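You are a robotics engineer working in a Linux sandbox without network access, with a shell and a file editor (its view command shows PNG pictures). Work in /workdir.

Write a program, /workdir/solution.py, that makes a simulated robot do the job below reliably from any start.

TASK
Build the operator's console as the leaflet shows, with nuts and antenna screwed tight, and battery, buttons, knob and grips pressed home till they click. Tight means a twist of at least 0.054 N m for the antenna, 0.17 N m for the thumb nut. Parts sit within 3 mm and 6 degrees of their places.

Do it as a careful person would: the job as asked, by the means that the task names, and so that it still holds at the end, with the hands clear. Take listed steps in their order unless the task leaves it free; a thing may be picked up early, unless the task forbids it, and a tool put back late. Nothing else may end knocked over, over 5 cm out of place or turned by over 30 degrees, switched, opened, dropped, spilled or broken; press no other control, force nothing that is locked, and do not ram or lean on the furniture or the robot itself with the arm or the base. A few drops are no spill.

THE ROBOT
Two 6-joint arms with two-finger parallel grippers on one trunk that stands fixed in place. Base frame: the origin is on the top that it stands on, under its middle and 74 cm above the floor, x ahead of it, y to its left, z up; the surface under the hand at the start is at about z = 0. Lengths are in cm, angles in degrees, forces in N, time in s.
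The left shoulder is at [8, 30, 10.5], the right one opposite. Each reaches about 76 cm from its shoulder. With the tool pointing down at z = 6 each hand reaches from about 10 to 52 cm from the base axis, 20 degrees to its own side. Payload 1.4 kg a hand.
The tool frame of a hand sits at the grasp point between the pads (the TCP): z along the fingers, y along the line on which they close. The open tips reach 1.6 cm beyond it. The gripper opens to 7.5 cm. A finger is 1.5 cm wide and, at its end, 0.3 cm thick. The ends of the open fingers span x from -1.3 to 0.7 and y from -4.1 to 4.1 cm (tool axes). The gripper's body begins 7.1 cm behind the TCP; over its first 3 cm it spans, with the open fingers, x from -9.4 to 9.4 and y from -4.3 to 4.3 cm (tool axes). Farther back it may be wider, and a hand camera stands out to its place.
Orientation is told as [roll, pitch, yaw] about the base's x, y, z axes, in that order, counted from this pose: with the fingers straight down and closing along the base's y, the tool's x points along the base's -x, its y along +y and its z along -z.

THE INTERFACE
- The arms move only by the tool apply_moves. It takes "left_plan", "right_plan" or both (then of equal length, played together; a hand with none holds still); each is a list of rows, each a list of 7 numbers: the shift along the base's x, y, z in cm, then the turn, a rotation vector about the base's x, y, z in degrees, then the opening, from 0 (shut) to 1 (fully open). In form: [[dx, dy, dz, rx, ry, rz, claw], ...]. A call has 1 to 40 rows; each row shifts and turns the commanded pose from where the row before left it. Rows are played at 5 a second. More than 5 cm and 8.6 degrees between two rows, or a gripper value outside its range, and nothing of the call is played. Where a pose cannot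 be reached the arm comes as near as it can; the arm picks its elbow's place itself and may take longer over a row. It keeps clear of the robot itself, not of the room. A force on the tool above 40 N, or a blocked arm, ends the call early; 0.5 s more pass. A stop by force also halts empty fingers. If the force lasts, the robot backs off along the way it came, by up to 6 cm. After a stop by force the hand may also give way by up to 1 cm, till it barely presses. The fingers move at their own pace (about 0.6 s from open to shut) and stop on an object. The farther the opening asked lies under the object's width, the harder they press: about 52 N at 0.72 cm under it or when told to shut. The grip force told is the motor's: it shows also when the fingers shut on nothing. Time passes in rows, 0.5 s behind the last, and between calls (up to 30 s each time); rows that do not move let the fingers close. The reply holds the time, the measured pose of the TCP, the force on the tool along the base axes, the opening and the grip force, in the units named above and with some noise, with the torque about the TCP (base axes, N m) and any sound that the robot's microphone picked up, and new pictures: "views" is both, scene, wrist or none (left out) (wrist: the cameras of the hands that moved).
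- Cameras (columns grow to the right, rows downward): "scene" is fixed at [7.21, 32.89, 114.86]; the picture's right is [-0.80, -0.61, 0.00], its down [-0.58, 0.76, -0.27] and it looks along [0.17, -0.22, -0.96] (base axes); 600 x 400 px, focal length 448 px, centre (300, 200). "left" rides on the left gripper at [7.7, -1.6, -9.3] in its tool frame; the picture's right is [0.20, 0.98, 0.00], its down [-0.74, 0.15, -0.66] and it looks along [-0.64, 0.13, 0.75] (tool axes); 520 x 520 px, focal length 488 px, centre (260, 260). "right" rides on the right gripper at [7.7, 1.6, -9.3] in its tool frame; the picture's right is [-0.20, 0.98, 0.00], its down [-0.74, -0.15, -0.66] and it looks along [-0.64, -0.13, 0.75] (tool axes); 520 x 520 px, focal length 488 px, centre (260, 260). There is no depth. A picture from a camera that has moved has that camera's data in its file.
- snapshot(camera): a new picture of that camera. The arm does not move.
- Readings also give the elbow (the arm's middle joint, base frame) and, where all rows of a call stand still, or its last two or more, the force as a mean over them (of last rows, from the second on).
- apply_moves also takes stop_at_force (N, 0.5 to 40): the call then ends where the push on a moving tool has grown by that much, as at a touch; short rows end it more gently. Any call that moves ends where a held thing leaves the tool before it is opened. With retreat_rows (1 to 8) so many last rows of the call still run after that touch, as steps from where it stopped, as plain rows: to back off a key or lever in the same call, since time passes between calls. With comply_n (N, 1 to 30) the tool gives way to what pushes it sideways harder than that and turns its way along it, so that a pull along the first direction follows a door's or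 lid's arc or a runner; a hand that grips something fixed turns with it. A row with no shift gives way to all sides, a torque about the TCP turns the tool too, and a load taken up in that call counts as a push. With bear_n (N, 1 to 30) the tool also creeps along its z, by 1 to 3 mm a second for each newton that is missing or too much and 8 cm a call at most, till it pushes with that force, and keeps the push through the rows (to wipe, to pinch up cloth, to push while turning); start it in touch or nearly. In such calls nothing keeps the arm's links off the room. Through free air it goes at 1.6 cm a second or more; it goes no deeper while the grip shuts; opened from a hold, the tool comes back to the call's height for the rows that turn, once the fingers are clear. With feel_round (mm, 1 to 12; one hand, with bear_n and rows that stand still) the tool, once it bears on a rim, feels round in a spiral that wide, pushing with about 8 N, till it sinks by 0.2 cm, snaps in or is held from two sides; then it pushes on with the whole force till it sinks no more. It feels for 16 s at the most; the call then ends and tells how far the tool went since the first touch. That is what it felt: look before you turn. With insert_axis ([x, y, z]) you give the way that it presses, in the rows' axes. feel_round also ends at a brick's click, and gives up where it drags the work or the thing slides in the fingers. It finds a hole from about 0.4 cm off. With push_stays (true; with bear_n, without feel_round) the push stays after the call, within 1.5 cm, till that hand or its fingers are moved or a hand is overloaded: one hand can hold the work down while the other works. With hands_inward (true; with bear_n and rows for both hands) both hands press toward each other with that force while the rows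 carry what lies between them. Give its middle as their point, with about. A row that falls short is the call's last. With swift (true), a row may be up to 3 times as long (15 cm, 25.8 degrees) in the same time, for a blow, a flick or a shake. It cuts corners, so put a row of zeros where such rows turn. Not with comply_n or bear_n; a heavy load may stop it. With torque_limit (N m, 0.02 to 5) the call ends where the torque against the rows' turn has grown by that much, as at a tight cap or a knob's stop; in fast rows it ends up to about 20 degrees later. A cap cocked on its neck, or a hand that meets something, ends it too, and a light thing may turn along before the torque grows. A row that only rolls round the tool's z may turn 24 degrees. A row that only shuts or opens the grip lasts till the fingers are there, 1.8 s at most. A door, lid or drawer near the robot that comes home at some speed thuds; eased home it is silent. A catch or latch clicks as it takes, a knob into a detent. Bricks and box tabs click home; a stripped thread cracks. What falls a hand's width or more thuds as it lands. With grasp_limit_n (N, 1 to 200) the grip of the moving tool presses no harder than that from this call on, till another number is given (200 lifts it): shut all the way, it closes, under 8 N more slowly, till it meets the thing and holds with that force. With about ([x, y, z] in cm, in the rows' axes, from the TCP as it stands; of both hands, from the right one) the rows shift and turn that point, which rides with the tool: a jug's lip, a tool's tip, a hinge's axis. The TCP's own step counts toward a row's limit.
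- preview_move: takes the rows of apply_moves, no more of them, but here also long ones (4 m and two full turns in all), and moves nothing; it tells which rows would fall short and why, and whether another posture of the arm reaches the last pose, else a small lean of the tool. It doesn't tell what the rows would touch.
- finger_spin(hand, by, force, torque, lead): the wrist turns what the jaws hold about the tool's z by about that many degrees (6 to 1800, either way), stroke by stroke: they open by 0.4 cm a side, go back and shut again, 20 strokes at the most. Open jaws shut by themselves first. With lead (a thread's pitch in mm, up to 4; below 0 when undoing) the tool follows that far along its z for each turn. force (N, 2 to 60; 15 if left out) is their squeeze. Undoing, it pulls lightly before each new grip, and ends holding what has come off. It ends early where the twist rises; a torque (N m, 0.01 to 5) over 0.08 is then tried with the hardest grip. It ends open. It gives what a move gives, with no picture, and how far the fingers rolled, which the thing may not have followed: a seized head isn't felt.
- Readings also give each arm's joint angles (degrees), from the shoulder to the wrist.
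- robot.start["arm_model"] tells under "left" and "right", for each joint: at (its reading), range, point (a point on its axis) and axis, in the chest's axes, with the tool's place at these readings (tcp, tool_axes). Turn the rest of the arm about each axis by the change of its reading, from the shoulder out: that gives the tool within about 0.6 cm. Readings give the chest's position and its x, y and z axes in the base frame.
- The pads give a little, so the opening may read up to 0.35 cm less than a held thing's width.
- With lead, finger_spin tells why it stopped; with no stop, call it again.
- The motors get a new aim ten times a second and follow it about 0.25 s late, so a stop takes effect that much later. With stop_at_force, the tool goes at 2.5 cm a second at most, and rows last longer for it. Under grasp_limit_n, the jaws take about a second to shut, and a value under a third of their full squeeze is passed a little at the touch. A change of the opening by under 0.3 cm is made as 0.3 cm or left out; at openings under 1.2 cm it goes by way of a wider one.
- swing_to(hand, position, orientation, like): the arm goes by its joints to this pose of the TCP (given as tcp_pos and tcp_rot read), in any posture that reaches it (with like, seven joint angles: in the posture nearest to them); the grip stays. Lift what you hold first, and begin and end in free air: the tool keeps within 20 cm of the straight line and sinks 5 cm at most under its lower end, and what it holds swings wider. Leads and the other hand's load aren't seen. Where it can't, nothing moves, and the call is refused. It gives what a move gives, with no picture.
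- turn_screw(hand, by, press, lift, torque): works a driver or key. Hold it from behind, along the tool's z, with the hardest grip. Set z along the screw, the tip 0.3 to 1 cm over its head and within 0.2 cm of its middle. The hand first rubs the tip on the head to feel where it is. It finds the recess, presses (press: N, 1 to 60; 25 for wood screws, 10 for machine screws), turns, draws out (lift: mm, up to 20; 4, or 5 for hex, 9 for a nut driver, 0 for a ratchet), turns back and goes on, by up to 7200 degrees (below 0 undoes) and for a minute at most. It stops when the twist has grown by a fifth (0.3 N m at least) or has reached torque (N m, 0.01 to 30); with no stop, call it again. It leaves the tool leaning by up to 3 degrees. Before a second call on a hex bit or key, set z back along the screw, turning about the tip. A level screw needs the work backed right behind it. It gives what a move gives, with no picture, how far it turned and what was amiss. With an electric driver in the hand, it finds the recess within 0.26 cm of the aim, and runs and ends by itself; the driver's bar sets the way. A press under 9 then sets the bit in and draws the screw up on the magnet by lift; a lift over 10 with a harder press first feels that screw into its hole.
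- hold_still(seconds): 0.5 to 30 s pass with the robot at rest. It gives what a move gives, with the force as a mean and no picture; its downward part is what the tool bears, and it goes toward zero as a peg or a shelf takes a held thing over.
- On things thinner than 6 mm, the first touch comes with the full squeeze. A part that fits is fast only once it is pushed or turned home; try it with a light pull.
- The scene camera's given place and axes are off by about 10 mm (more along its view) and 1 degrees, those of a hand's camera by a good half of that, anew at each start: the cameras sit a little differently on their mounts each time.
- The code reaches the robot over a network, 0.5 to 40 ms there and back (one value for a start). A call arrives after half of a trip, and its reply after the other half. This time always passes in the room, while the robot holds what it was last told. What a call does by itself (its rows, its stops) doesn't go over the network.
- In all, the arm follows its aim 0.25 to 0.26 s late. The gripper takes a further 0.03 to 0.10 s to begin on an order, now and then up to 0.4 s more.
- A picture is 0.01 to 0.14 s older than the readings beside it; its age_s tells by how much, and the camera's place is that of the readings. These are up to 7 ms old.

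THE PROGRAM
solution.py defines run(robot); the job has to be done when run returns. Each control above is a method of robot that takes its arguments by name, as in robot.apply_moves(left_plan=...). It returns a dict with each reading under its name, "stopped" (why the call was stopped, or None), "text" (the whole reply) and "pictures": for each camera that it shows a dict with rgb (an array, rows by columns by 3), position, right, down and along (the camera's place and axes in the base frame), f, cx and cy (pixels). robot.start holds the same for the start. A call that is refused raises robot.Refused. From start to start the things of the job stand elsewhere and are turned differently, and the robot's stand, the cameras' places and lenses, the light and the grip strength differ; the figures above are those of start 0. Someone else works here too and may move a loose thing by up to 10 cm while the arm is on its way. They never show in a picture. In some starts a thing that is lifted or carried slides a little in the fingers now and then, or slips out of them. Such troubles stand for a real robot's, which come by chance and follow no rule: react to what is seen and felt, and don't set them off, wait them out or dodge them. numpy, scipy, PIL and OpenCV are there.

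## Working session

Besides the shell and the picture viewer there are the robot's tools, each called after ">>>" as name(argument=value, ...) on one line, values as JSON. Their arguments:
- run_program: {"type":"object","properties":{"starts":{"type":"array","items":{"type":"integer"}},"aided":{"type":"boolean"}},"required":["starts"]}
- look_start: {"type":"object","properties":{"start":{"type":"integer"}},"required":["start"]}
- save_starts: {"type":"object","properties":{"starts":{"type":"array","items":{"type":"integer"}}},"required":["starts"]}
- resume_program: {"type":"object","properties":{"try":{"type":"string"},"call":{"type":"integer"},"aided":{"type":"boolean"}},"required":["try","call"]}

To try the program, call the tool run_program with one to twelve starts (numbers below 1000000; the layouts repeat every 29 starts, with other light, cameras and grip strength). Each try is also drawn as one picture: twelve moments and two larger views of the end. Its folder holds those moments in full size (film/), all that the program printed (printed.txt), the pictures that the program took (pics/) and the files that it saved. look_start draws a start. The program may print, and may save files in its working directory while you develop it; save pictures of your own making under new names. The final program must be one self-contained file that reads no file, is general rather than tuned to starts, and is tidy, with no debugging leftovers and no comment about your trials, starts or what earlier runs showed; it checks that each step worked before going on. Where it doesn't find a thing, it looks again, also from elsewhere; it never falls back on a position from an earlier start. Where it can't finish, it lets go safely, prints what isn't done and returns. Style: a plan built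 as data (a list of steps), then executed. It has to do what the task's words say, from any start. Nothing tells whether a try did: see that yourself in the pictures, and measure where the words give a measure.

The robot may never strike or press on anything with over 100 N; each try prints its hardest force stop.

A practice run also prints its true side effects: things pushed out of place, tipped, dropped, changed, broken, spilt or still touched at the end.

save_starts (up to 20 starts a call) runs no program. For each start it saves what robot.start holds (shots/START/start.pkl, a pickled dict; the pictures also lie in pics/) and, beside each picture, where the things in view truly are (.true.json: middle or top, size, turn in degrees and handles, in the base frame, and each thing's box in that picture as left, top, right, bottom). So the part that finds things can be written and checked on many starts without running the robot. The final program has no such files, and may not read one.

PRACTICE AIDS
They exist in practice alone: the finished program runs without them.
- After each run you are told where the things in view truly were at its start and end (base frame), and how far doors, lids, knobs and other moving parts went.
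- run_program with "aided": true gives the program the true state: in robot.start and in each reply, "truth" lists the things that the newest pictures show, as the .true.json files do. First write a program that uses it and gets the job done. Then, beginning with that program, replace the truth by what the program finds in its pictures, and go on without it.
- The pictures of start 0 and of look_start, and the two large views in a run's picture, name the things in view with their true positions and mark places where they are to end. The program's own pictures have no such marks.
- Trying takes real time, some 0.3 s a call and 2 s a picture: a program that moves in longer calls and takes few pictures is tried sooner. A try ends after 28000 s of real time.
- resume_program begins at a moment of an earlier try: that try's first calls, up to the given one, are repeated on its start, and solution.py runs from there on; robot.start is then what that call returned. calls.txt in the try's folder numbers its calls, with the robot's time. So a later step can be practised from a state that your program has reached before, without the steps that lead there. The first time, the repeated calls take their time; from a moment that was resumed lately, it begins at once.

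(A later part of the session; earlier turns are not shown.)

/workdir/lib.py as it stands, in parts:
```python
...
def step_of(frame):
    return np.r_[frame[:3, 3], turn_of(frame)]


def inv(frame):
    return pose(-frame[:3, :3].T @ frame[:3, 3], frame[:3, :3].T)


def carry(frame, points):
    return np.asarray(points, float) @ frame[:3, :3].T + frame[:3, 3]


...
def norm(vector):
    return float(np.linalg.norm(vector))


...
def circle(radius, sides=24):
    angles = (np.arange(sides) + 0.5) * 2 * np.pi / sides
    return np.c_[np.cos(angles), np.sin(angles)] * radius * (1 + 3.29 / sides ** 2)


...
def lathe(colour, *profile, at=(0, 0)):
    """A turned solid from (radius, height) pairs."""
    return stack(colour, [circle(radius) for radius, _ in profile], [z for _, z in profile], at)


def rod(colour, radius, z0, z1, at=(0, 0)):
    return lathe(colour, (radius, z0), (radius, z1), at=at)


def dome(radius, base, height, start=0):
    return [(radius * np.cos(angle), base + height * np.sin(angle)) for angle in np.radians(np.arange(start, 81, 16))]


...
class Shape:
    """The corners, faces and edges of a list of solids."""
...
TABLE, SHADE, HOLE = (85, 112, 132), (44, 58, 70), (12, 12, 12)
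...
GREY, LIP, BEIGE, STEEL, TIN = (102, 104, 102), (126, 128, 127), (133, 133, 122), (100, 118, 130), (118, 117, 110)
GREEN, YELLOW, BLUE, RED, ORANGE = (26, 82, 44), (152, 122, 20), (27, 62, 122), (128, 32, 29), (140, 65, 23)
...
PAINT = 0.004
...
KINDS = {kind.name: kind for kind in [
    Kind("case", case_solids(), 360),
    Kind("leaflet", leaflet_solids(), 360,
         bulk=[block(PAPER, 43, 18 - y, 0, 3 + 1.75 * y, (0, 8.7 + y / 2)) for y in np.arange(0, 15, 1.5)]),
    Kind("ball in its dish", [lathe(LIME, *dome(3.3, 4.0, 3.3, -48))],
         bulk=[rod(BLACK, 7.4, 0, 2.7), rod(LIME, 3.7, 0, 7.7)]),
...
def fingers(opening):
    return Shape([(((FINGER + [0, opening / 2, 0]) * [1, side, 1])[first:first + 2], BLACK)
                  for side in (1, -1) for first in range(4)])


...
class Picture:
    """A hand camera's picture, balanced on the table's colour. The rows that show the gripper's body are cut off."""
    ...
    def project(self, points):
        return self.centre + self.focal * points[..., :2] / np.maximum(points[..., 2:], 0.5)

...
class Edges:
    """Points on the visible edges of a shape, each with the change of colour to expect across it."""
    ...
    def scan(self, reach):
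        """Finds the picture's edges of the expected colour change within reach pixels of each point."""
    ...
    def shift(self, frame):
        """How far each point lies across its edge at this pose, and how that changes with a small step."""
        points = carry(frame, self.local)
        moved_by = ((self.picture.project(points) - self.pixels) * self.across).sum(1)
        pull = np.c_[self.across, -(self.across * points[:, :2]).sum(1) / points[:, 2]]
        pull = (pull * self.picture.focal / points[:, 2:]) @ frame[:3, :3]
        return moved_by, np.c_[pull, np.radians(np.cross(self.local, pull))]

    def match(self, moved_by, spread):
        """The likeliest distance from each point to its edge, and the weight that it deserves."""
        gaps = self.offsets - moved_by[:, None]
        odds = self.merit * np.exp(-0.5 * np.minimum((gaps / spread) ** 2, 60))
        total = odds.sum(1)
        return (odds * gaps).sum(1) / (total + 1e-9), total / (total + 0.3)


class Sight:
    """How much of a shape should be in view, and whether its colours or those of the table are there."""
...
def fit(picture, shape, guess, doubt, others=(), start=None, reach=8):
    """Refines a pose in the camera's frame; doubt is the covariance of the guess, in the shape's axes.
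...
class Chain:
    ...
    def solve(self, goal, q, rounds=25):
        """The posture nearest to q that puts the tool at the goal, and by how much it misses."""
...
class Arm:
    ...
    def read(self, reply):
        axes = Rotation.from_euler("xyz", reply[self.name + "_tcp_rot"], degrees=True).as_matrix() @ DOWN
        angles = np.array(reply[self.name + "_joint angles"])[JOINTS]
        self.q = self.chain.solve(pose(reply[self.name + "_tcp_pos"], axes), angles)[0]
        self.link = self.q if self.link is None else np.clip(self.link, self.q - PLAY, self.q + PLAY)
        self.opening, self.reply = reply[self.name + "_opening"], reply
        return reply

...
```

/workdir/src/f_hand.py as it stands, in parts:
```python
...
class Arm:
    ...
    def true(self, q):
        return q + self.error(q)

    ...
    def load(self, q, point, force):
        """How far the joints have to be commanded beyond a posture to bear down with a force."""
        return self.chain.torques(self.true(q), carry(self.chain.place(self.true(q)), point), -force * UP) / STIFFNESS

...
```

View /workdir/tmp/s.png

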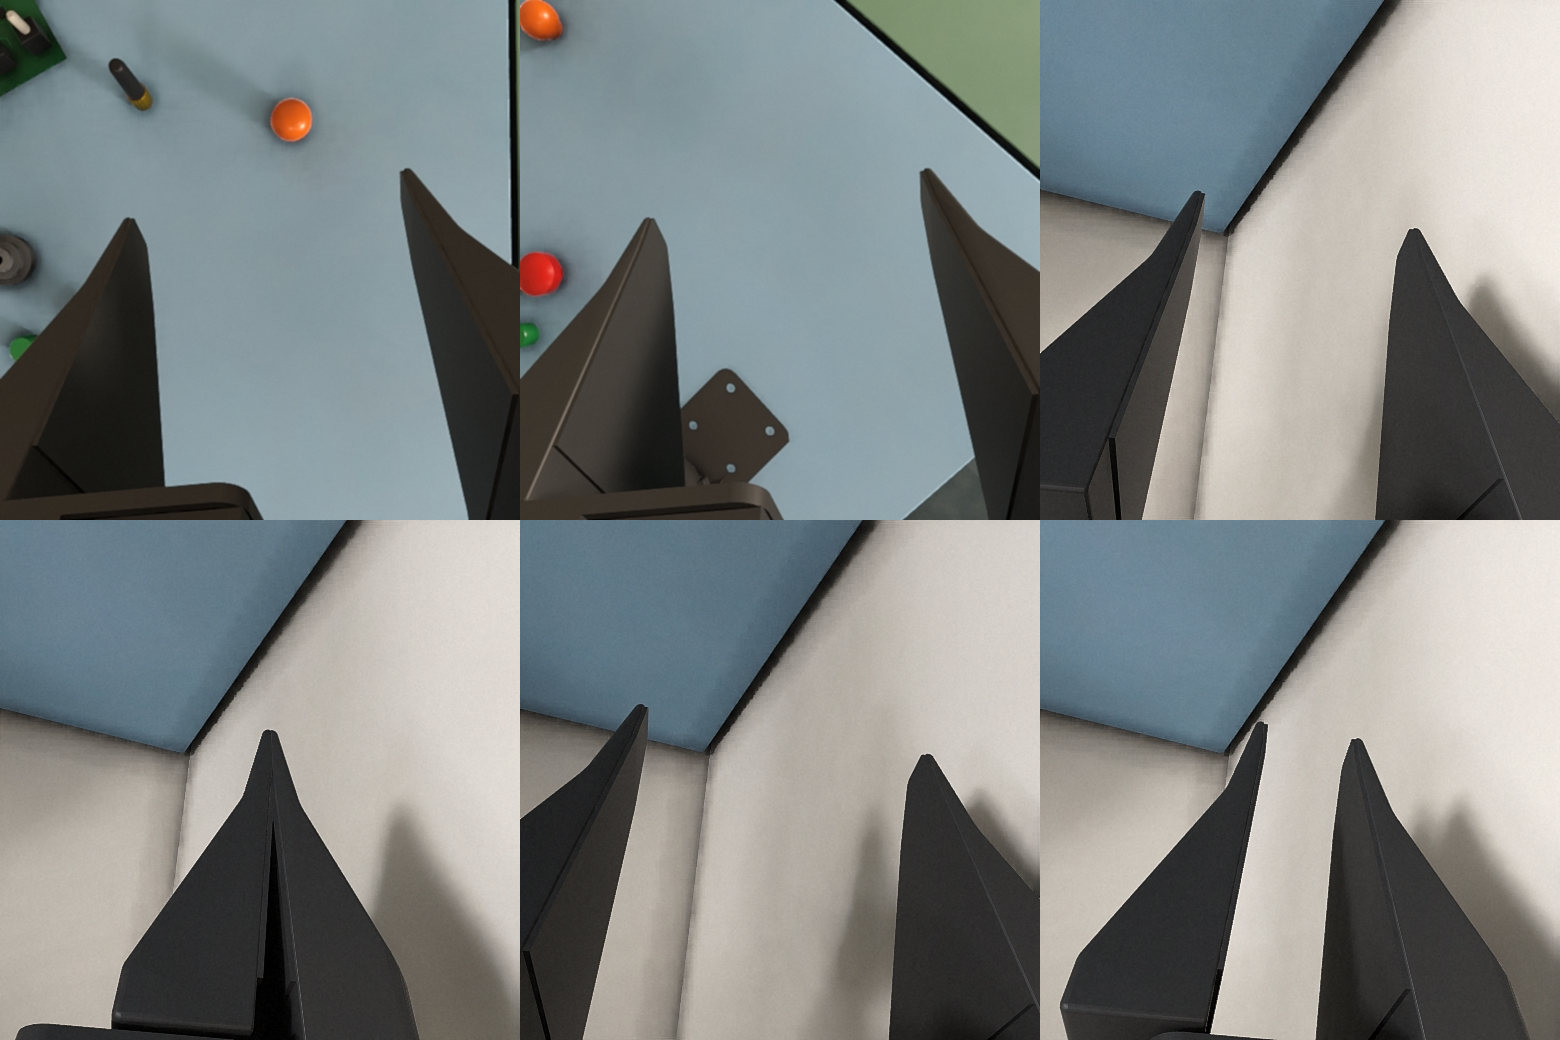

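```bash
cd /workdir; cat > t35.py <<'E'
import glob,numpy as np,cv2
res=[]
for f in glob.glob('runs/00[2-9]*/pics/*_[lr]*.png'):
    im=cv2.imread(f).astype(np.float32)
    m=((im.min(2)>130)&(np.ptp(im,axis=2)<40)).astype(np.float32)
    g=np.abs(cv2.Laplacian(cv2.GaussianBlur(im.mean(2),(0,0),1),cv2.CV_32F))>5
    res.append(((g*(cv2.blur(m,(21,21))>.35)).mean(),f))
res.sort(reverse=True)
for r in res[:4]:print(r)
ims=[cv2.resize(cv2.imread(f),None,fx=1.5,fy=1.5,interpolation=cv2.INTER_CUBIC) for _,f in res[:4]]
cv2.imwrite('tmp/s.png',np.vstack([np.hstack(ims[:2]),np.hstack(ims[2:])]))
E
python t35.py
```

```text
(np.float64(0.12572485207100592), 'runs/005_start1/pics/002_right.png')
(np.float64(0.11299186390532544), 'runs/005_start1/pics/007_right.png')
(np.float64(0.11254068047337278), 'runs/005_start1/pics/005_right.png')
(np.float64(0.1114792899408284), 'runs/005_start1/pics/003_right.png')
```

View /workdir/tmp/s.png

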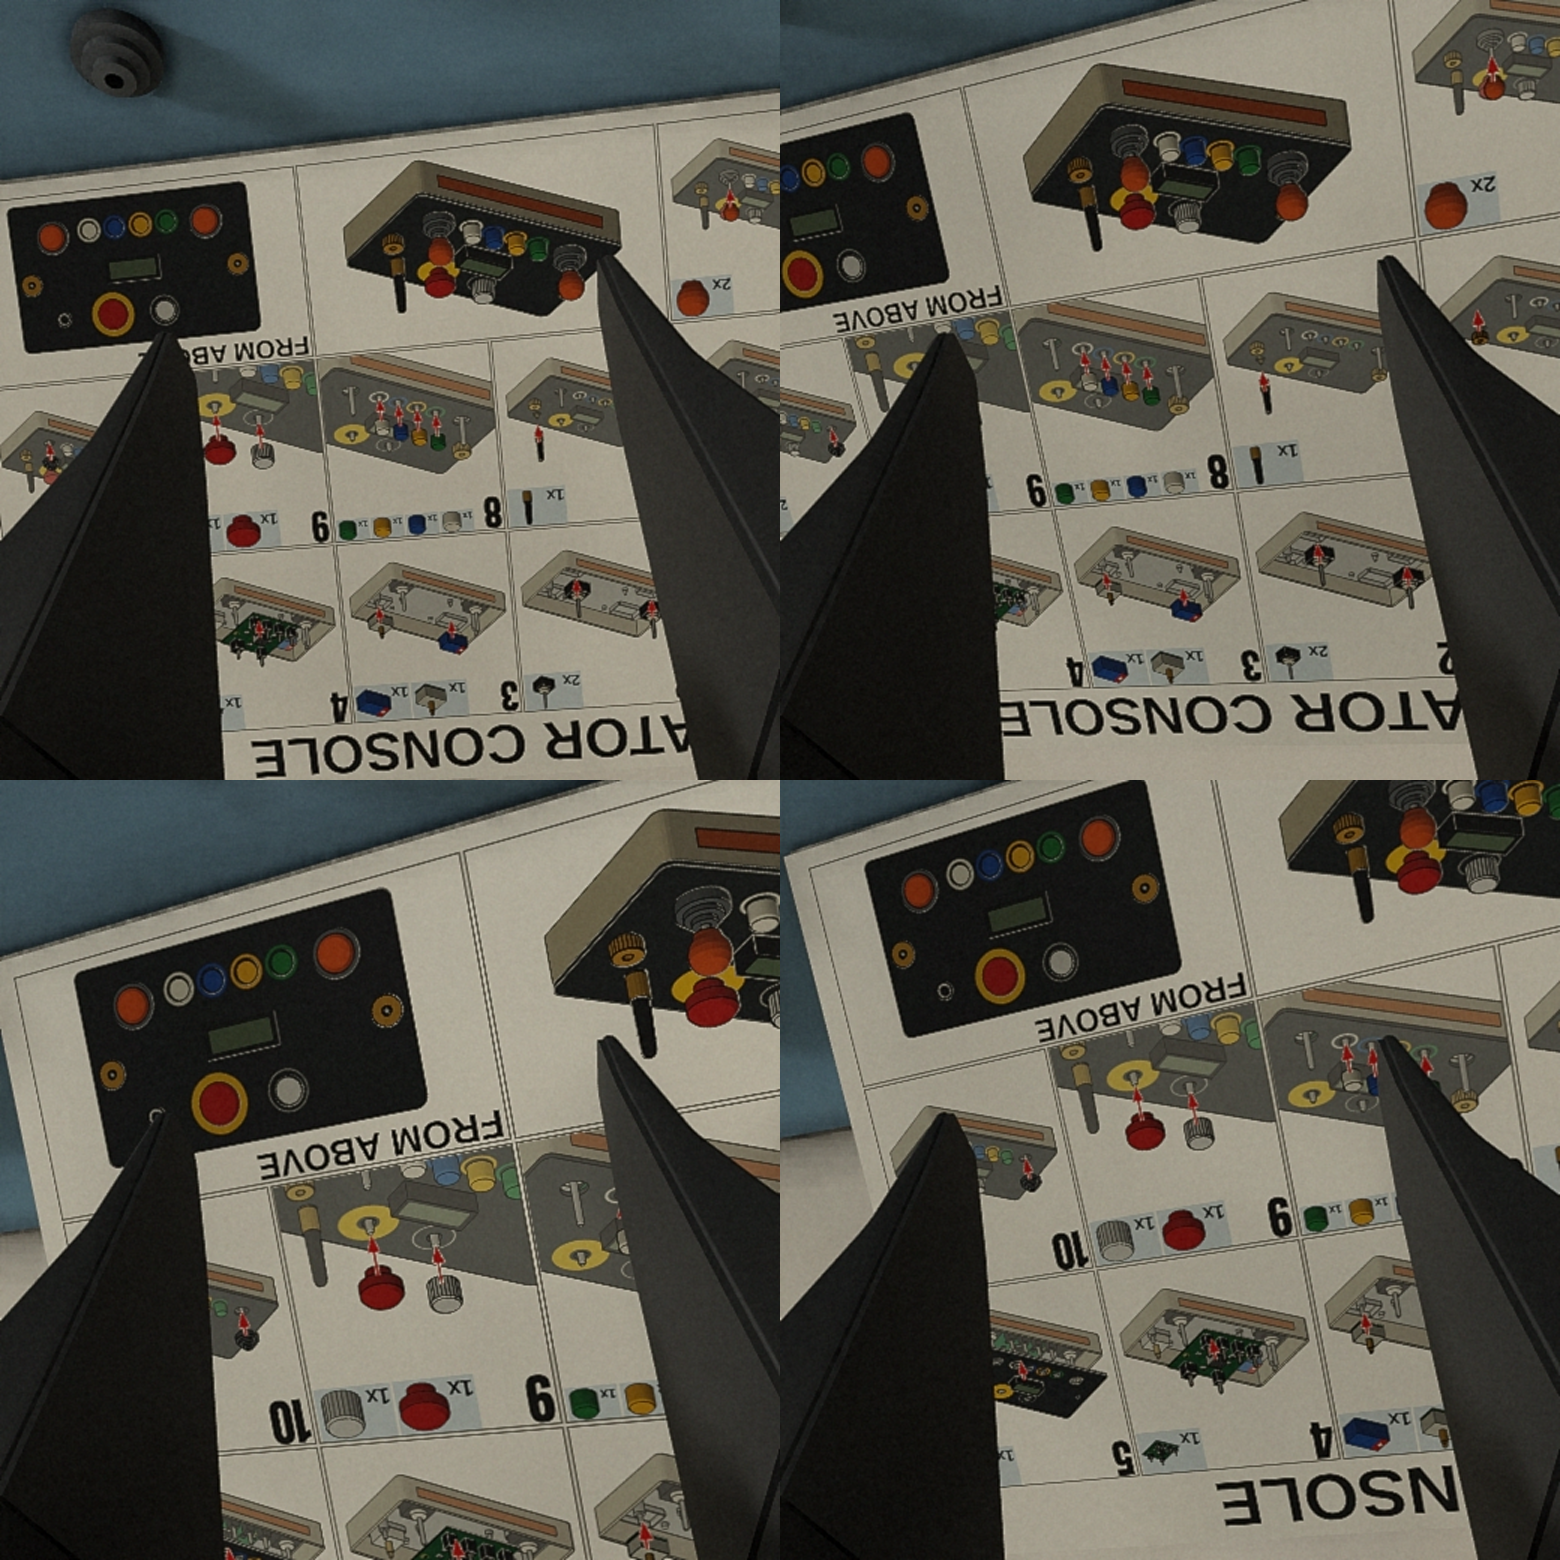

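```bash
cd /workdir; ls shots | tr '\n' ' '; cat > t35.py <<'E'
import glob,numpy as np,cv2,json,os
ims=[]
for s in sorted(map(int,os.listdir('shots')))[:29]:
    for cam in ('scene',):
        t=json.load(open(f'shots/{s}/pics/000_{cam}.true.json')) if os.path.exists(f'shots/{s}/pics/000_{cam}.true.json') else None
        if t is None: print(os.listdir(f'shots/{s}'),os.listdir(f'shots/{s}/pics'));raise SystemExit
        L=t if isinstance(t,list) else t.get('things')
        for o in L:
            if o['name']=='face panel':
                b=o.get('box') or o.get('box_px');im=cv2.imread(f'shots/{s}/pics/000_{cam}.png')
                c=((b[0]+b[2])/2,(b[1]+b[3])/2)
                M=cv2.getRotationMatrix2D(c,-o['yaw']-90-37+180,2.2);M[:,2]+=np.array([125,90])-c
                x=cv2.warpAffine(im,M,(250,180),flags=cv2.INTER_CUBIC);x=(255*(x/200).clip(0,1)**.7).astype(np.uint8);cv2.putText(x,str(s),(3,15),0,.5,(0,255,255));ims.append(x)
while len(ims)%6: ims.append(ims[0]*0)
cv2.imwrite('tmp/s.png',np.vstack([np.hstack(ims[i:i+6]) for i in range(0,len(ims),6)]))
E
python t35.py
```

```text
0 1 10 11 12 13 14 15 16 17 18 19 2 20 21 22 23 24 25 26 27 28 3 4 5 6 7 8 9 
```

View /workdir/tmp/s.png

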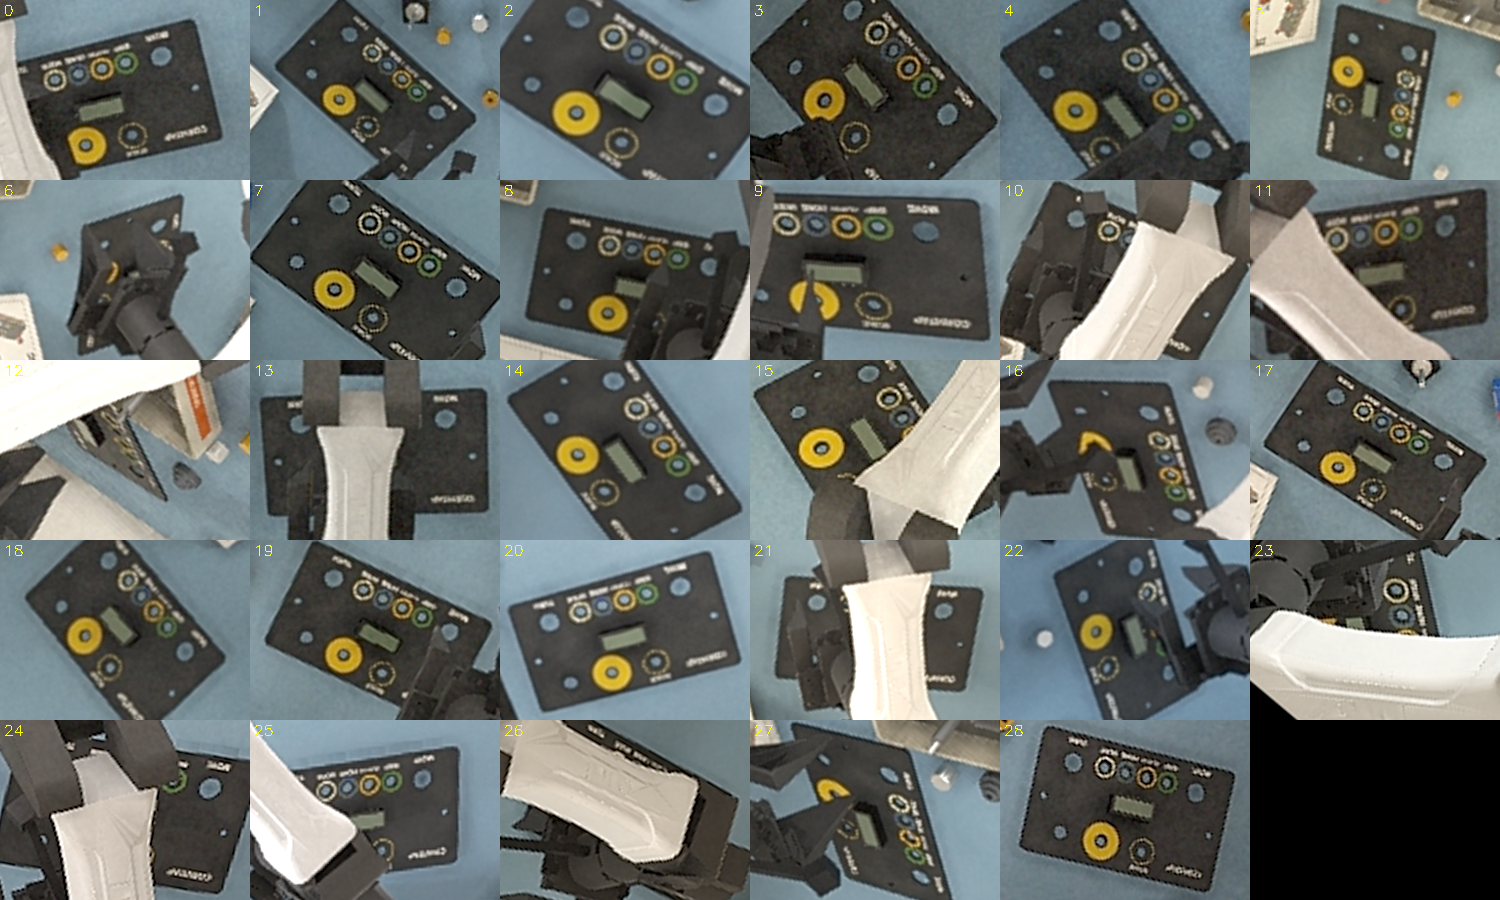

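```bash
cd /workdir; cat > t35.py <<'E'
import glob,numpy as np,json,collections
D=collections.defaultdict(list)
for f in glob.glob('shots/*/pics/*.true.json'):
    t=json.load(open(f));L=t if isinstance(t,list) else t.get('things')
    for o in L: D[o['name']].append(o)
for k,v in D.items():
    print(k,len(v),{a:b for a,b in v[0].items() if a not in('name','box')})
E
python t35.py | cut -c1-260; cat t25.py; cat mdl.py | head -60
```

```text
circuit board 87 {'centre': [47.7, -34.7, 2.1], 'size': [10.4, 12.2, 4.1], 'yaw': -102.0, 'tilt': 0, 'foot_top_z': [0.0, 4.1]}
face panel 87 {'centre': [57.4, 24.9, 1.0], 'size': [25.0, 15.0, 1.9], 'yaw': 19.0, 'tilt': 0, 'foot_top_z': [0.0, 1.9]}
radio module 84 {'centre': [45.8, -9.6, 2.3], 'size': [3.6, 2.8, 4.6], 'yaw': 56.0, 'tilt': 0, 'foot_top_z': [0.0, 4.6]}
joystick module 159 {'centre': [30.3, 18.0, 3.6], 'size': [3.4, 3.4, 7.2], 'yaw': 24.0, 'tilt': 0, 'foot_top_z': [0.0, 7.2]}
dust boot 168 {'centre': [49.9, -2.4, 1.0], 'size': [3.4, 3.4, 1.9], 'yaw': 6.0, 'tilt': 0, 'foot_top_z': [0.0, 1.9]}
battery 87 {'centre': [10.5, 2.3, 1.2], 'size': [4.4, 2.8, 2.4], 'yaw': -177.0, 'tilt': 0, 'foot_top_z': [0.0, 2.4]}
antenna 87 {'centre': [42.1, -49.1, 3.1], 'size': [1.4, 1.4, 6.2], 'yaw': -115.0, 'tilt': 0, 'foot_top_z': [0.0, 6.2]}
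ball grip 150 {'centre': [22.7, 21.8, 1.4], 'size': [2.7, 2.7, 2.7], 'yaw': -12.0, 'tilt': 0, 'foot_top_z': [0.0, 2.7]}
thumb nut 168 {'centre': [17.5, -6.1, 0.8], 'size': [2.2, 2.2, 1.5], 'yaw': -4.0, 'tilt': 0, 'foot_top_z': [0.0, 1.5]}
yellow button 78 {'centre': [44.9, 1.9, 0.7], 'size': [1.8, 1.8, 1.4], 'yaw': 97.0, 'tilt': 0, 'foot_top_z': [0.0, 1.4]}
blue button 87 {'centre': [29.7, -38.8, 0.7], 'size': [1.8, 1.8, 1.4], 'yaw': 28.0, 'tilt': 0, 'foot_top_z': [0.0, 1.4]}
white button 45 {'centre': [36.6, 10.8, 0.7], 'size': [1.8, 1.8, 1.4], 'yaw': 41.0, 'tilt': 0, 'foot_top_z': [0.0, 1.4]}
green button 84 {'centre': [14.0, -16.0, 0.7], 'size': [1.8, 1.8, 1.4], 'yaw': -89.0, 'tilt': 0, 'foot_top_z': [0.0, 1.4]}
dial knob 21 {'centre': [27.5, 29.5, 0.9], 'size': [2.2, 2.2, 1.8], 'yaw': 117.0, 'tilt': 0, 'foot_top_z': [0.0, 1.8]}
exec(open('/workdir/lib.py').read())
import sys
D=_pk.load(open('/workdir/tmp/sights.pkl','rb'))
WH={1:(29.3,3.8),3:(36.6,10.8),8:(27.1,22.9),12:(25,24.7),20:(28.1,52.2),28:(45,14.1)}
RIV={'white button':'dial knob','dial knob':'white button','yellow button':'thumb nut','thumb nut':'yellow button'}
res={};B={};C=[];mar={}
hand=fingers(7.5)
for run,looks,final,tr in D:
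    s=int(run.split('start')[1]);things={}
    for l in looks:
        for name,F in l[7]:
            if name in('white button','dial knob') and s in WH: name='white button' if norm(F[:2,3]-WH[s])<4 else 'dial knob'
            things[(name,)+tuple((F[:2,3]/8).round()) if KINDS[name].count>1 else name]=(name,F)
    if s==3: things['g']=('green button',pose([14.7,-30.9,0]));things['b']=('battery',pose([10.5,2.3,0],yaw=183))
    for n,sm,f,c,up,hf,cam,seen,hd in looks:
        P=Picture.__new__(Picture);P.smooth=sm.astype(np.float32);P.focal=f;P.centre=c;P.up=up;P.size=np.array(sm.shape[1::-1]);P.hand=[(hand,hf)]
        for name,F in things.values():
            if name=='leaflet': continue
            g=inv(cam)@F;sh=KINDS[name].shape;si=Sight(P,sh,g)
            if si.share<.9 or n==0: continue
            doubt=np.diag(np.array([.8,.8,max(hd,.15),.5,.5,4])**2)
            m=Match(P,sh,g,doubt,[])
            if m.sight.share<.9: continue
            res.setdefault(name,[]).append((m.edges,m.sight.likeness,m.step[2]))
            e=Edges(P,sh,m.frame);e.scan(3);gp,wt=e.match(np.zeros(len(e)),1.3)
            o1=P.cast([(sh,m.frame)],e.pixels+e.across)[3];o2=P.cast([(sh,m.frame)],e.pixels-e.across)[3];sg=(o2-o1)
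            if (sg!=0).any(): B.setdefault(name,[]).append(np.average(gp*sg,weights=wt*abs(sg)+1e-9))
            if m.edges<.56:
                c=P.project(carry(m.frame,sh.middle));r=P.focal/m.frame[2,3]*max(2,sh.size*.6);k=96/r
                im=cv2.warpAffine(P.smooth,np.array([[r/96,0,c[0]-r],[0,r/96,c[1]-r]]),(192,192),flags=cv2.INTER_CUBIC|cv2.WARP_INVERSE_MAP)
                im=(255*np.clip(im[:,:,::-1]/200,0,1)**.7).astype(np.uint8)
                for px in e.pixels: cv2.circle(im,tuple(((px-c+r)*k).round().astype(int).tolist()),1,(255,0,255),-1)
                C.append(im)
            if name in RIV:
                r=Match(P,KINDS[RIV[name]].shape,g,doubt,[]);mar.setdefault(name,[]).append(m.merit/(r.merit+1e-3))
for k,v in sorted(res.items()):
    v=np.array(v);print(f'{k:16s}{len(v):3d} edges',np.percentile(v[:,0],[0,10,50]),'like',np.percentile(v[:,1],[0,10,50]),np.sort(mar[k])[:6] if k in mar else '')

print({k:round(float(np.mean(v)),2) for k,v in B.items()})
C+=[C[0]*0]*24;cv2.imwrite('tmp/s.png',np.vstack([np.hstack(C[i:i+8]) for i in(0,8)]))
# dev: parametrised models
exec(open('/workdir/old_geom.py').read())
TABLE=(85,112,132)
BLACK=(38,38,38);GREY=(125,124,120);BEIGE=(160,152,134);WHITE=(185,183,178);YELLOW=(200,150,15);GREEN=(30,115,55);BLUE=(25,65,150);RED=(170,25,22);ORANGE=(195,85,25);BRASS=(150,115,20);STEEL=(150,155,160);RUBBER=(55,55,58);PCB=(12,65,30);SCREEN=(100,110,90);HOLE=(10,12,14);SHADE=(50,65,78);LIP=(150,150,150)
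exec(open('/workdir/old_vision.py').read())
def panel(p):
    t=p['t'];s=[block(BLACK,25,15,0,t,corner=p['cr'])]
    def ring(c,ro,ri,at): s.extend([rod(c,ro,t,t+.004,at),rod(BLACK,ri,t,t+.008,at)])
    for i,c in enumerate((GREEN,YELLOW,BLUE,WHITE)): ring(c,p['bro'],p['bri'],((i-1.5)*p['bp']+p['bx'],p['by']))
    ring(WHITE,p['kro'],p['kri'],(p['kx'],p['ky']));ring(YELLOW,p['sro'],p['sri'],(p['sx'],p['sy']))
    for sg in(-1,1):
        s.append(rod(SHADE,p['jr'],t,t+.004,(sg*p['jx'],p['jy'])));s.append(rod(HOLE,p['nr'],t,t+.004,(sg*p['nx'],p['ny'])))
    s.append(rod(SHADE,p['ar'],t,t+.004,(p['ax'],p['ay'])))
    s.append(block(BLACK,p['dl'],p['dw'],t,p['dh'],(p['dx'],p['dy'])));s.append(block(SCREEN,p['sl'],p['sw'],p['dh'],p['dh']+.004,(p['dx'],p['dy'])))
    return s
PANEL=dict(t=.4,cr=.8,bro=1.25,bri=.98,bp=2.7,bx=0,by=-4.3,kro=1.55,kri=1.42,kx=-2.7,ky=4.4,sro=2.25,sri=.8,sx=2.7,sy=4.4,jr=1.1,jx=8,jy=-4,nr=.33,nx=10.8,ny=.65,ar=.75,ax=7.9,ay=4.4,dl=5.6,dw=2.4,dh=1.9,dx=0,dy=0.1,sl=4.8,sw=1.7)
from ld import load,img,sheet,gam,cam
def pic(d,h=None):
    p=d['pictures'][h or d['hand']]; P=Picture({**p,'rgb':img(p)[:,:,::-1]})
    C,R=cam(p); U,_,V=np.linalg.svd(R); P.T=pose(C,U@V); P.up=P.T[2,:3].copy()
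    return P
def draw(P,items,s=2,crop=None):
    im=cv2.resize(gam(P.rgb[:,:,::-1].copy()),None,fx=s,fy=s,interpolation=cv2.INTER_CUBIC)
    allp=[]
    for shape,T,*o in items:
        e=Edges(P,shape,T,o[0] if o else (),most=2000)
        if len(e)==0: continue
        e.scan(2);g,w=e.match(np.zeros(len(e)),.7)
        for px,ww in zip(e.pixels,w):
            x,y=np.round((px+.5)*s-.5).astype(int); im[y:y+1+(s>2),x:x+1+(s>2)]=(255,0,255) if ww>.4 else (0,0,255)
        allp.append(e.pixels)
    if crop and allp:
        c=np.clip(((np.vstack(allp).min(0)+np.vstack(allp).max(0))/2).astype(int),crop,520-crop)*s
        im=im[c[1]-crop*s:c[1]+crop*s,c[0]-crop*s:c[0]+crop*s]
    return im
def refine(build,par,views,free,iters=4,doubt=(3,3,3,8,8,8),verbose=True,sig=.3):
    """views: list of [picture, pose]; joint refinement of shape parameters and poses."""
    par=dict(par)
    for it in range(iters):
        sh=Shape(build(par)); dV=[]
        for k in free: dV.append((np.vstack([r.reshape(-1,3) for r,_ in build({**par,k:par[k]+1e-3})])-sh.corners)/1e-3)
        dV=np.array(dV); H=np.eye(len(free))/sig**2; g=np.zeros(len(free)); sc=[]
        spread=[2,1.3,1,.8][min(it,3)]
        for v in views:
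            P,T=v[:2]; oth=v[2] if len(v)>2 else ()
            T2,s,_=fit(P,sh,T,doubt,oth,reach=4); v[1]=T=T2; sc.append(s)
            e=Edges(P,sh,T,oth,most=1500)
            if len(e)<12: continue
            e.scan(np.ceil(2*spread)); m,J=e.shift(T); r,w=e.match(m,spread)
            dP=dV[:,e.ends[:,0]]*(1-e.share)+dV[:,e.ends[:,1]]*e.share
            Jp=(dP*J[None,:,:3]).sum(-1).T
            A=(J.T*w)@J+np.diag(np.array(doubt,float)**-2.); B=(J.T*w)@Jp; Ai=np.linalg.inv(A)
            H+=(Jp.T*w)@Jp-B.T@Ai@B; g+=(Jp.T*w)@r-B.T@Ai@((J.T*w)@r)
        d=np.linalg.solve(H,g)
        for k,x in zip(free,d): par[k]+=x
    if verbose:
        sd=np.sqrt(np.diag(np.linalg.inv(H)))
        print('score',np.round(np.percentile(sc,[0,25,50,100]),2),len(views)); print(', '.join(f'{k}={par[k]:.3f}'+('?' if s>.02 else '') for k,s in zip(free,sd)))
    return par
def search(P,sh,T,reach=50,yaws=(-4,-2,0,2,4),others=()):
```

```bash
cd /workdir; cat > views.py <<'E'
# views of a kind from the looks of runs: Picture, shape pose guess in camera, hand bodies
import pickle,glob,numpy as np,cv2
from lib import *
def pictures(run):
    f=open(f'/workdir/runs/{run}/log.pkl','rb');n=int(open(f'/workdir/runs/{run}/notes.txt').read(12)[1:].split()[0]);P={}
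    while True:
        try: name,k,r=pickle.load(f)
        except Exception: break
        for c,p in r['pictures'].items(): P[n,c]=p
        n+=1
    return P
def looks(run):
    f=open(f'/workdir/runs/{run}/looks.pkl','rb')
    while True:
        try: yield pickle.load(f)
        except Exception: return
def picture(P,d):
    p=P.get((d['call'],d['arm']))
    if p is None: return None
    pic=Picture({**p,'rgb':cv2.imdecode(p['png'],1)[:,:,::-1]},d['gain']);pic.up=d['camera'][2,:3];pic.hand=[(fingers(d['opening']),inv(d['mount']))]
    return pic
def views(runs,name,far=30,held=False):
    for run in runs:
        P=pictures(run)
        for d in looks(run):
            L=[(inv(d['camera'])@fr,place) for nm,fr,seen,place in d['things'] if nm==name and seen]
            if held: L=[(d['held'][1],None)] if d['held'] and d['held'][0]==name else []
            for g,place in L:
                if norm(g[:3,3])<far:
                    pic=picture(P,d)
                    if pic: yield run,d,pic,g,place
def crop(pic,shape,g,S=250,others=(),k=.62):
    c=pic.project(carry(g,shape.middle));r=pic.focal/g[2,3]*max(2,shape.size*k);h=S/2
    im=cv2.warpAffine(pic.smooth,np.array([[r/h,0,c[0]-r],[0,r/h,c[1]-r]]),(S,S),flags=cv2.INTER_CUBIC|cv2.WARP_INVERSE_MAP)
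    im=(255*np.clip(im[:,:,::-1]/200,0,1)**.65).astype(np.uint8);ov=im.copy()
    e=Edges(pic,shape,g,others)
    if len(e):
        e.scan(2);gp,w=e.match(np.zeros(len(e)),.8)
        for px,ww in zip(e.pixels,w): cv2.circle(ov,tuple(((px-c+r)*h/r).round().astype(int).tolist()),1,(255,0,255) if ww>.4 else (0,255,255),-1)
    return np.vstack([im,ov])
def sheet(ims,n=6):
    ims=list(ims)
    while len(ims)%n: ims.append(ims[0]*0)
    cv2.imwrite('/workdir/tmp/s.png',np.vstack([np.hstack(ims[i:i+n]) for i in range(0,len(ims),n)]))
E
cat > t36.py <<'E'
from views import *
import sys
ims=[]
for name in ('stop button','dial knob'):
    V=[v for v in views(['022_start0'],name,26) if Sight(v[2],KINDS[name].shape,v[3]).share>.6]
    V=V[:4]+V[-1:]+[v for v in views(['022_start0'],name,26,True)][2:3]
    ims+=[crop(v[2],KINDS[name].shape,v[3]) for v in V]
    while len(ims)%6: ims.append(ims[0]*0)
sheet(ims)
E
NOTES=/dev/null python t36.py
```

```text
(no output)
```

View /workdir/tmp/s.png

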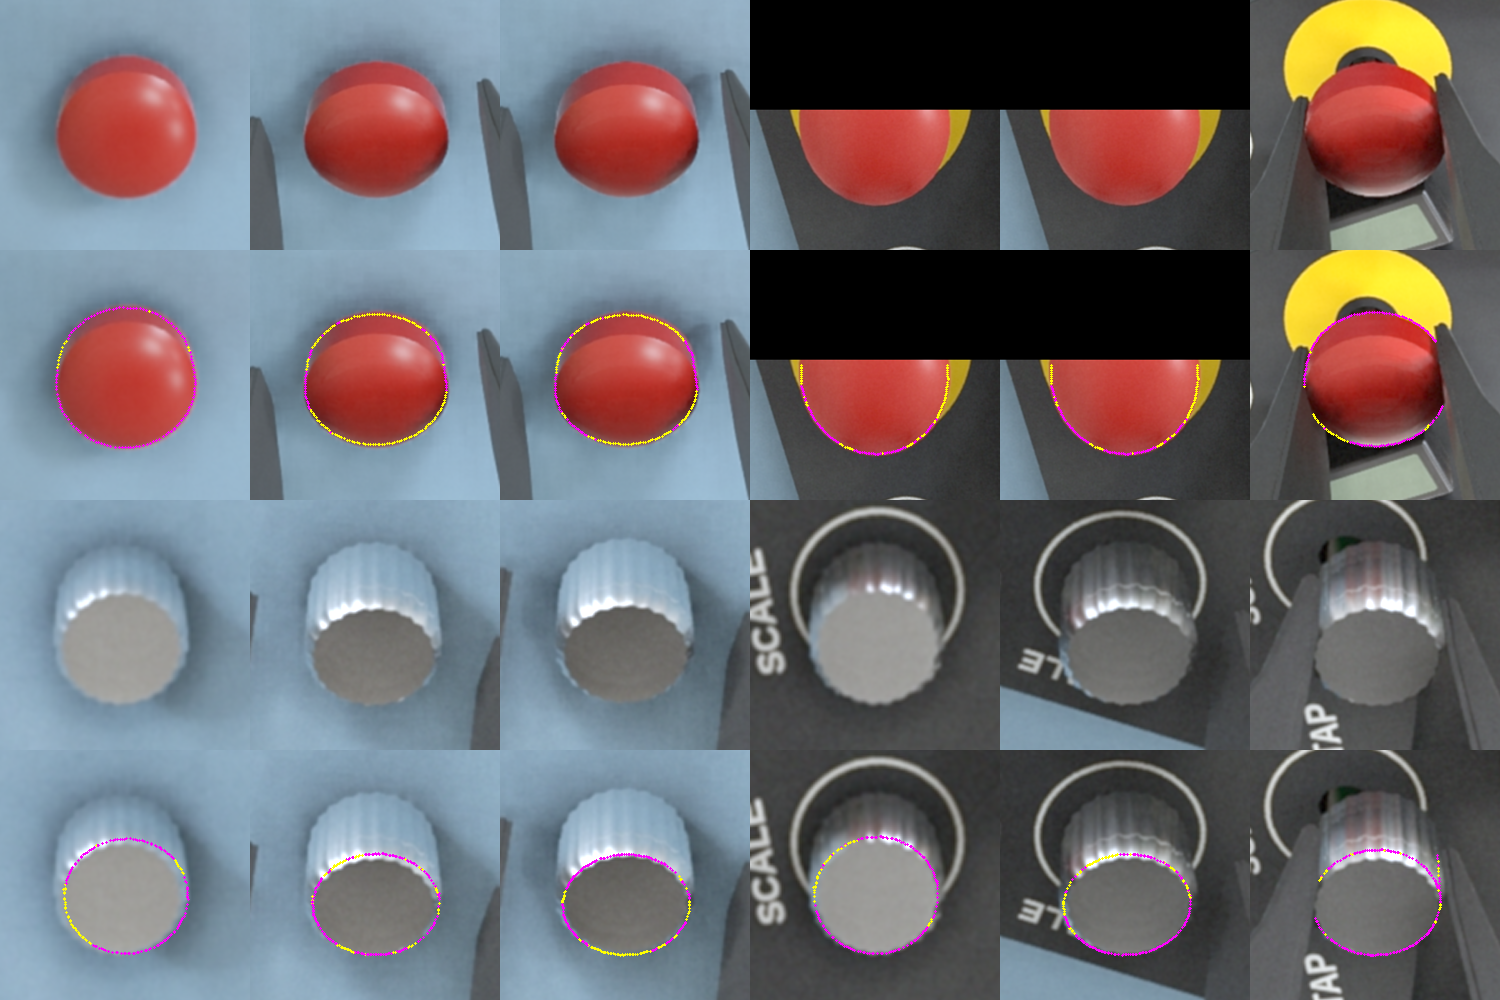

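```bash
cd /workdir; cat >> views.py <<'E'
def refine(build,par,V,free,doubt=(.15,.15,.08,.5,.5,1),iters=5,sig=.3):
    par=dict(par);D=np.diag(np.square(doubt))
    for it in range(iters):
        sh=Shape(build(par));dV=np.array([(np.vstack([r.reshape(-1,3) for r,_ in build({**par,k:par[k]+1e-3})])-sh.corners)/1e-3 for k in free])
        H=np.eye(len(free))/sig**2;g=np.zeros(len(free));sc=[];spread=[2,1.3,1,.8][min(it,3)];out=[]
        for P,T0,oth in V:
            T,s,_=fit(P,sh,T0,D,oth,reach=5);sc.append(s);out.append(T)
            e=Edges(P,sh,T,oth,most=1500)
            if len(e)<12: continue
            e.scan(np.ceil(2*spread));m,J=e.shift(T);r,w=e.match(m,spread);w=w/10
            dP=dV[:,e.ends[:,0]]*(1-e.share)+dV[:,e.ends[:,1]]*e.share
            Jp=(dP*J[None,:,:3]).sum(-1).T;Pi=np.linalg.inv(D)
            A=(J.T*w)@J+Pi;B=(J.T*w)@Jp;Ai=np.linalg.inv(A)
            H+=(Jp.T*w)@Jp-B.T@Ai@B;g+=(Jp.T*w)@r-B.T@Ai@((J.T*w)@r-Pi@step_of(inv(T0)@T))
        d=np.linalg.solve(H,g) if free else []
        for k,x in zip(free,d): par[k]+=x
    sd=np.sqrt(np.diag(np.linalg.inv(H)))
    print('score',np.round(np.percentile(sc,[0,25,50,100]),2),len(V),', '.join(f'{k}={par[k]:.3f}±{s:.2f}' for k,s in zip(free,sd)))
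    return par,out
E
cat > t36.py <<'E'
from views import *
R=sorted(r.split('/')[2] if r.count('/')>2 else r.split('/')[1] for r in glob.glob('runs/*/looks.pkl'));print(R)
def table(name,far):
    V=[(v[2],v[3],()) for v in views(R,name,far) if v[4] is None and Sight(v[2],KINDS[name].shape,v[3]).share>.9]
    V.sort(key=lambda v:v[1][2,3]);return V[:8]+V[8::max(1,len(V)//25)]
S=table('stop button',45);K=table('dial knob',45)
pickle.dump((S,K),open('tmp/sk.pkl','wb'));print(len(S),len(K),[round(v[1][2,3]) for v in S],[round(v[1][2,3]) for v in K])
E
NOTES=/dev/null python t36.py
cat > t37.py <<'E'
from views import *
S,K=pickle.load(open('tmp/sk.pkl','rb'))
def stop(p): return [rod((60,14,14),.9,0,p['a']),lathe(RED,(p['r'],p['a']),(p['r'],p['b'])),lathe(RED,*[(p['r']*np.cos(t),p['b']+p['h']*np.sin(t)**p['e']) for t in np.radians([0,20,40,60,80])])]
def stop2(p): return [rod((60,14,14),.9,0,p['a']),lathe(RED,(p['r'],p['a']),(p['r'],p['b']),*[(p['r']*t,p['b']+p['h']*(1-t*t)) for t in (.8,.55,.25)])]
p,T=refine(stop2,dict(a=.95,r=1.6,b=1.7,h=.6),S,['a','r','b','h'])
ims=[crop(v[0],Shape(stop2(p)),t) for v,t in list(zip(S,T))[:18:3]]
for top in ((150,154,152),(110,108,104),(85,84,82),(70,69,67)):
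    def knob(p): return [lathe(STEEL,(1.1,0),(p['r']+.01,p['h'])),rod(top,p['r'],p['h'],p['h']+PAINT)]
    p,T=refine(knob,dict(r=1,h=1.8),K,['r'])
    print(top,np.percentile([Sight(v[0],Shape(knob(p)),t).likeness for v,t in zip(K,T)],[0,25,50]))
    if top[0]==85: ims+=[crop(v[0],Shape(knob(p)),t) for v,t in list(zip(K,T))[:18:3]]
sheet(ims)
E
NOTES=/dev/null python t37.py
```

```text
['015_start0', '015_start1', '016_start0', '017_start0', '018_start0', '019_start0', '020_start0', '022_start0']
36 32 [15, 15, 20, 21, 30, 33, 34, 34, 34, 34, 34, 34, 34, 34, 34, 34, 34, 34, 34, 34, 34, 34, 34, 34, 34, 34, 34, 34, 34, 34, 34, 34, 35, 36, 40, 41] [14, 15, 17, 20, 20, 21, 21, 21, 25, 25, 28, 28, 28, 31, 32, 33, 33, 34, 34, 34, 34, 34, 34, 35, 36, 36, 37, 37, 37, 37, 37, 37]
score [0.29 0.83 0.85 0.96] 36 a=1.026±0.03, r=1.586±0.00, b=1.870±0.03, h=0.843±0.06
score [0.52 0.81 0.88 0.99] 32 r=0.995±0.00
(150, 154, 152) [0.42 0.69 0.76]
score [0.62 0.86 0.91 1.01] 32 r=0.987±0.00
(110, 108, 104) [0.37 0.6  0.65]
score [0.67 0.86 0.92 1.  ] 32 r=0.986±0.00
(85, 84, 82) [0.33 0.58 0.62]
score [0.65 0.83 0.91 1.  ] 32 r=0.986±0.00
(70, 69, 67) [0.31 0.52 0.54]
```

View /workdir/tmp/s.png

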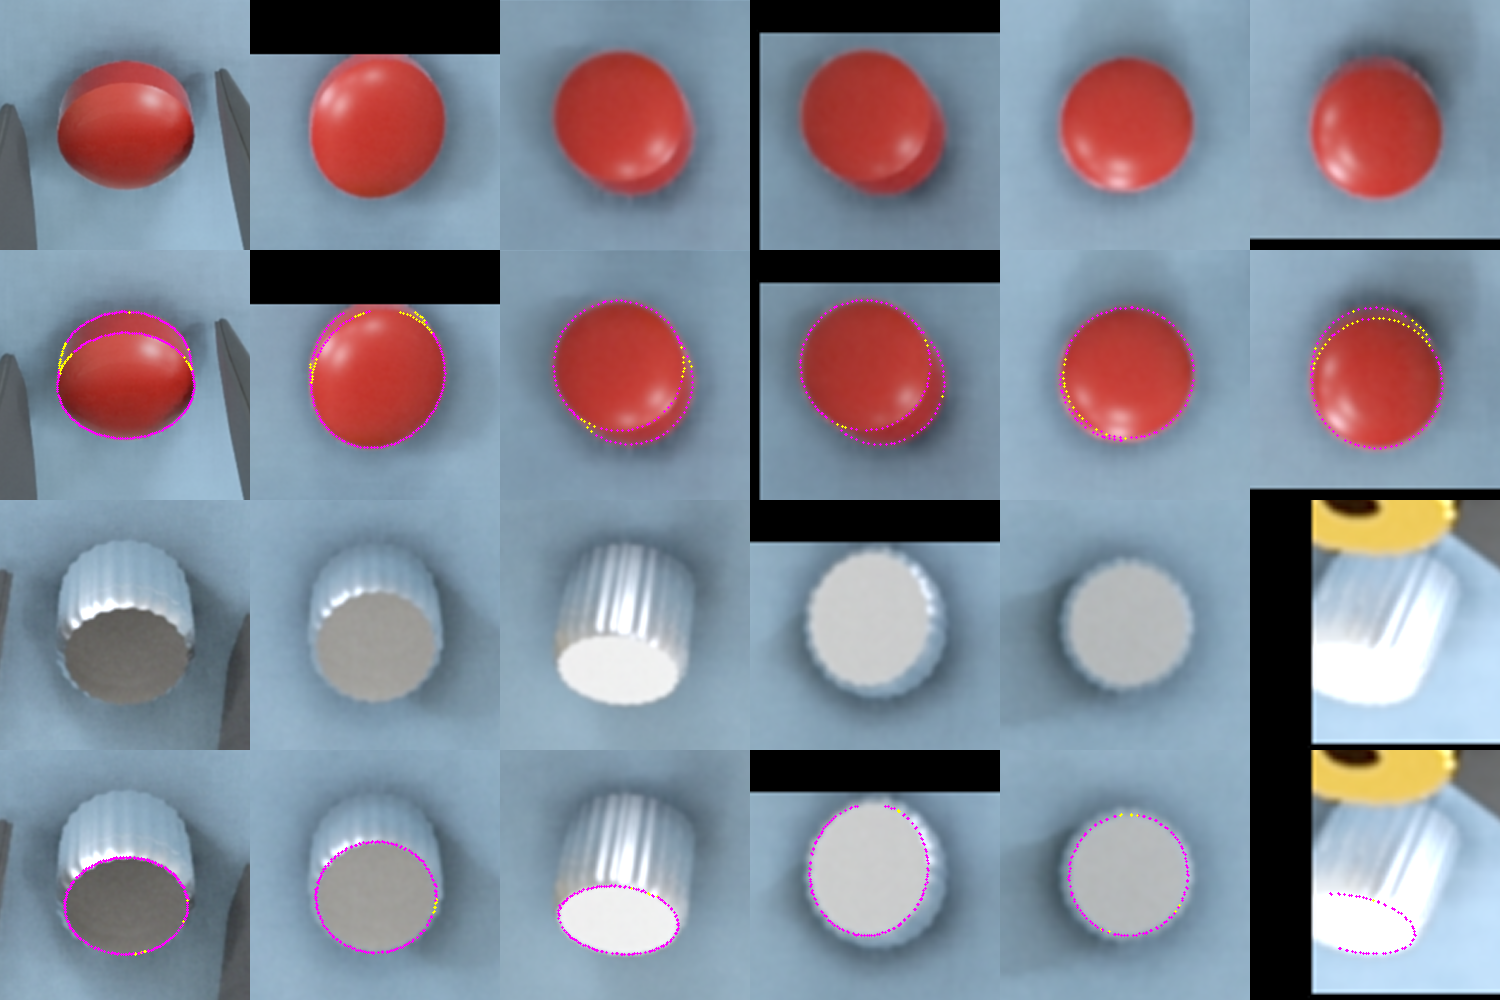

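```bash
cd /workdir; cat > t37.py <<'E'
from views import *
R=['015_start0', '015_start1', '016_start0', '017_start0', '018_start0', '019_start0', '020_start0', '022_start0']
def table(name,far):
    V=[(v[2],v[3],()) for v in views(R,name,far) if v[4] is None and Sight(v[2],KINDS[name].shape,v[3]).share>.9]
    V.sort(key=lambda v:v[1][2,3]);return V[:12]+V[12::max(1,len(V)//20)]
B=table('dust boot',40);G=table('ball grip',40);pickle.dump((B,G),open('tmp/bg.pkl','wb'))
print([round(v[1][2,3]) for v in B],[round(v[1][2,3]) for v in G])
def boot(p): return [rod((44,48,51),p['r1'],0,p['h1']),rod((55,59,62),p['r2'],p['h1'],p['h2']),rod((70,74,76),p['r3'],p['h2'],p['h3']),rod(HOLE,p['r4'],p['h3'],p['h3']+PAINT)]
p,T=refine(boot,dict(r1=1.7,h1=.75,r2=1.26,h2=1.32,r3=.8,h3=1.85,r4=.335),B,['r1','h1','r2','h2','r3','h3','r4'])
ims=[crop(v[0],Shape(boot(p)),t) for v,t in list(zip(B,T))[:18:3]]
def ball(p): return [rod(ORANGE,p['n'],0,.7),lathe(ORANGE,*dome(p['r'],p['c'],p['h'],-48))]
p,T=refine(ball,dict(n=.6,r=1.325,c=1.4,h=1.35),G,['n','r','c','h'])
ims+=[crop(v[0],Shape(ball(p)),t) for v,t in list(zip(G,T))[:18:3]]
sheet(ims)
E
NOTES=/dev/null python t37.py
```

```text
[18, 19, 20, 20, 21, 23, 25, 25, 26, 26, 29, 29, 29, 31, 31, 31, 32, 32, 32, 33, 34, 34, 34, 34, 34, 34, 34, 34, 34, 34, 34, 34] [24, 27, 27, 29, 29, 29, 29, 32, 32, 32, 33, 33, 33, 33, 33, 33, 33, 33, 33, 33, 34, 34, 34, 34, 34, 34, 34, 34, 34, 34, 34, 34, 35, 36, 36, 36, 37, 37, 37]
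score [0.64 0.78 0.82 0.91] 32 r1=1.703±0.01, h1=0.793±0.01, r2=1.253±0.01, h2=1.303±0.01, r3=0.800±0.01, h3=1.819±0.01, r4=0.328±0.01
score [0.72 0.97 0.97 1.  ] 39 n=0.524±0.30, r=1.291±0.01, c=1.427±0.07, h=1.423±0.05
```

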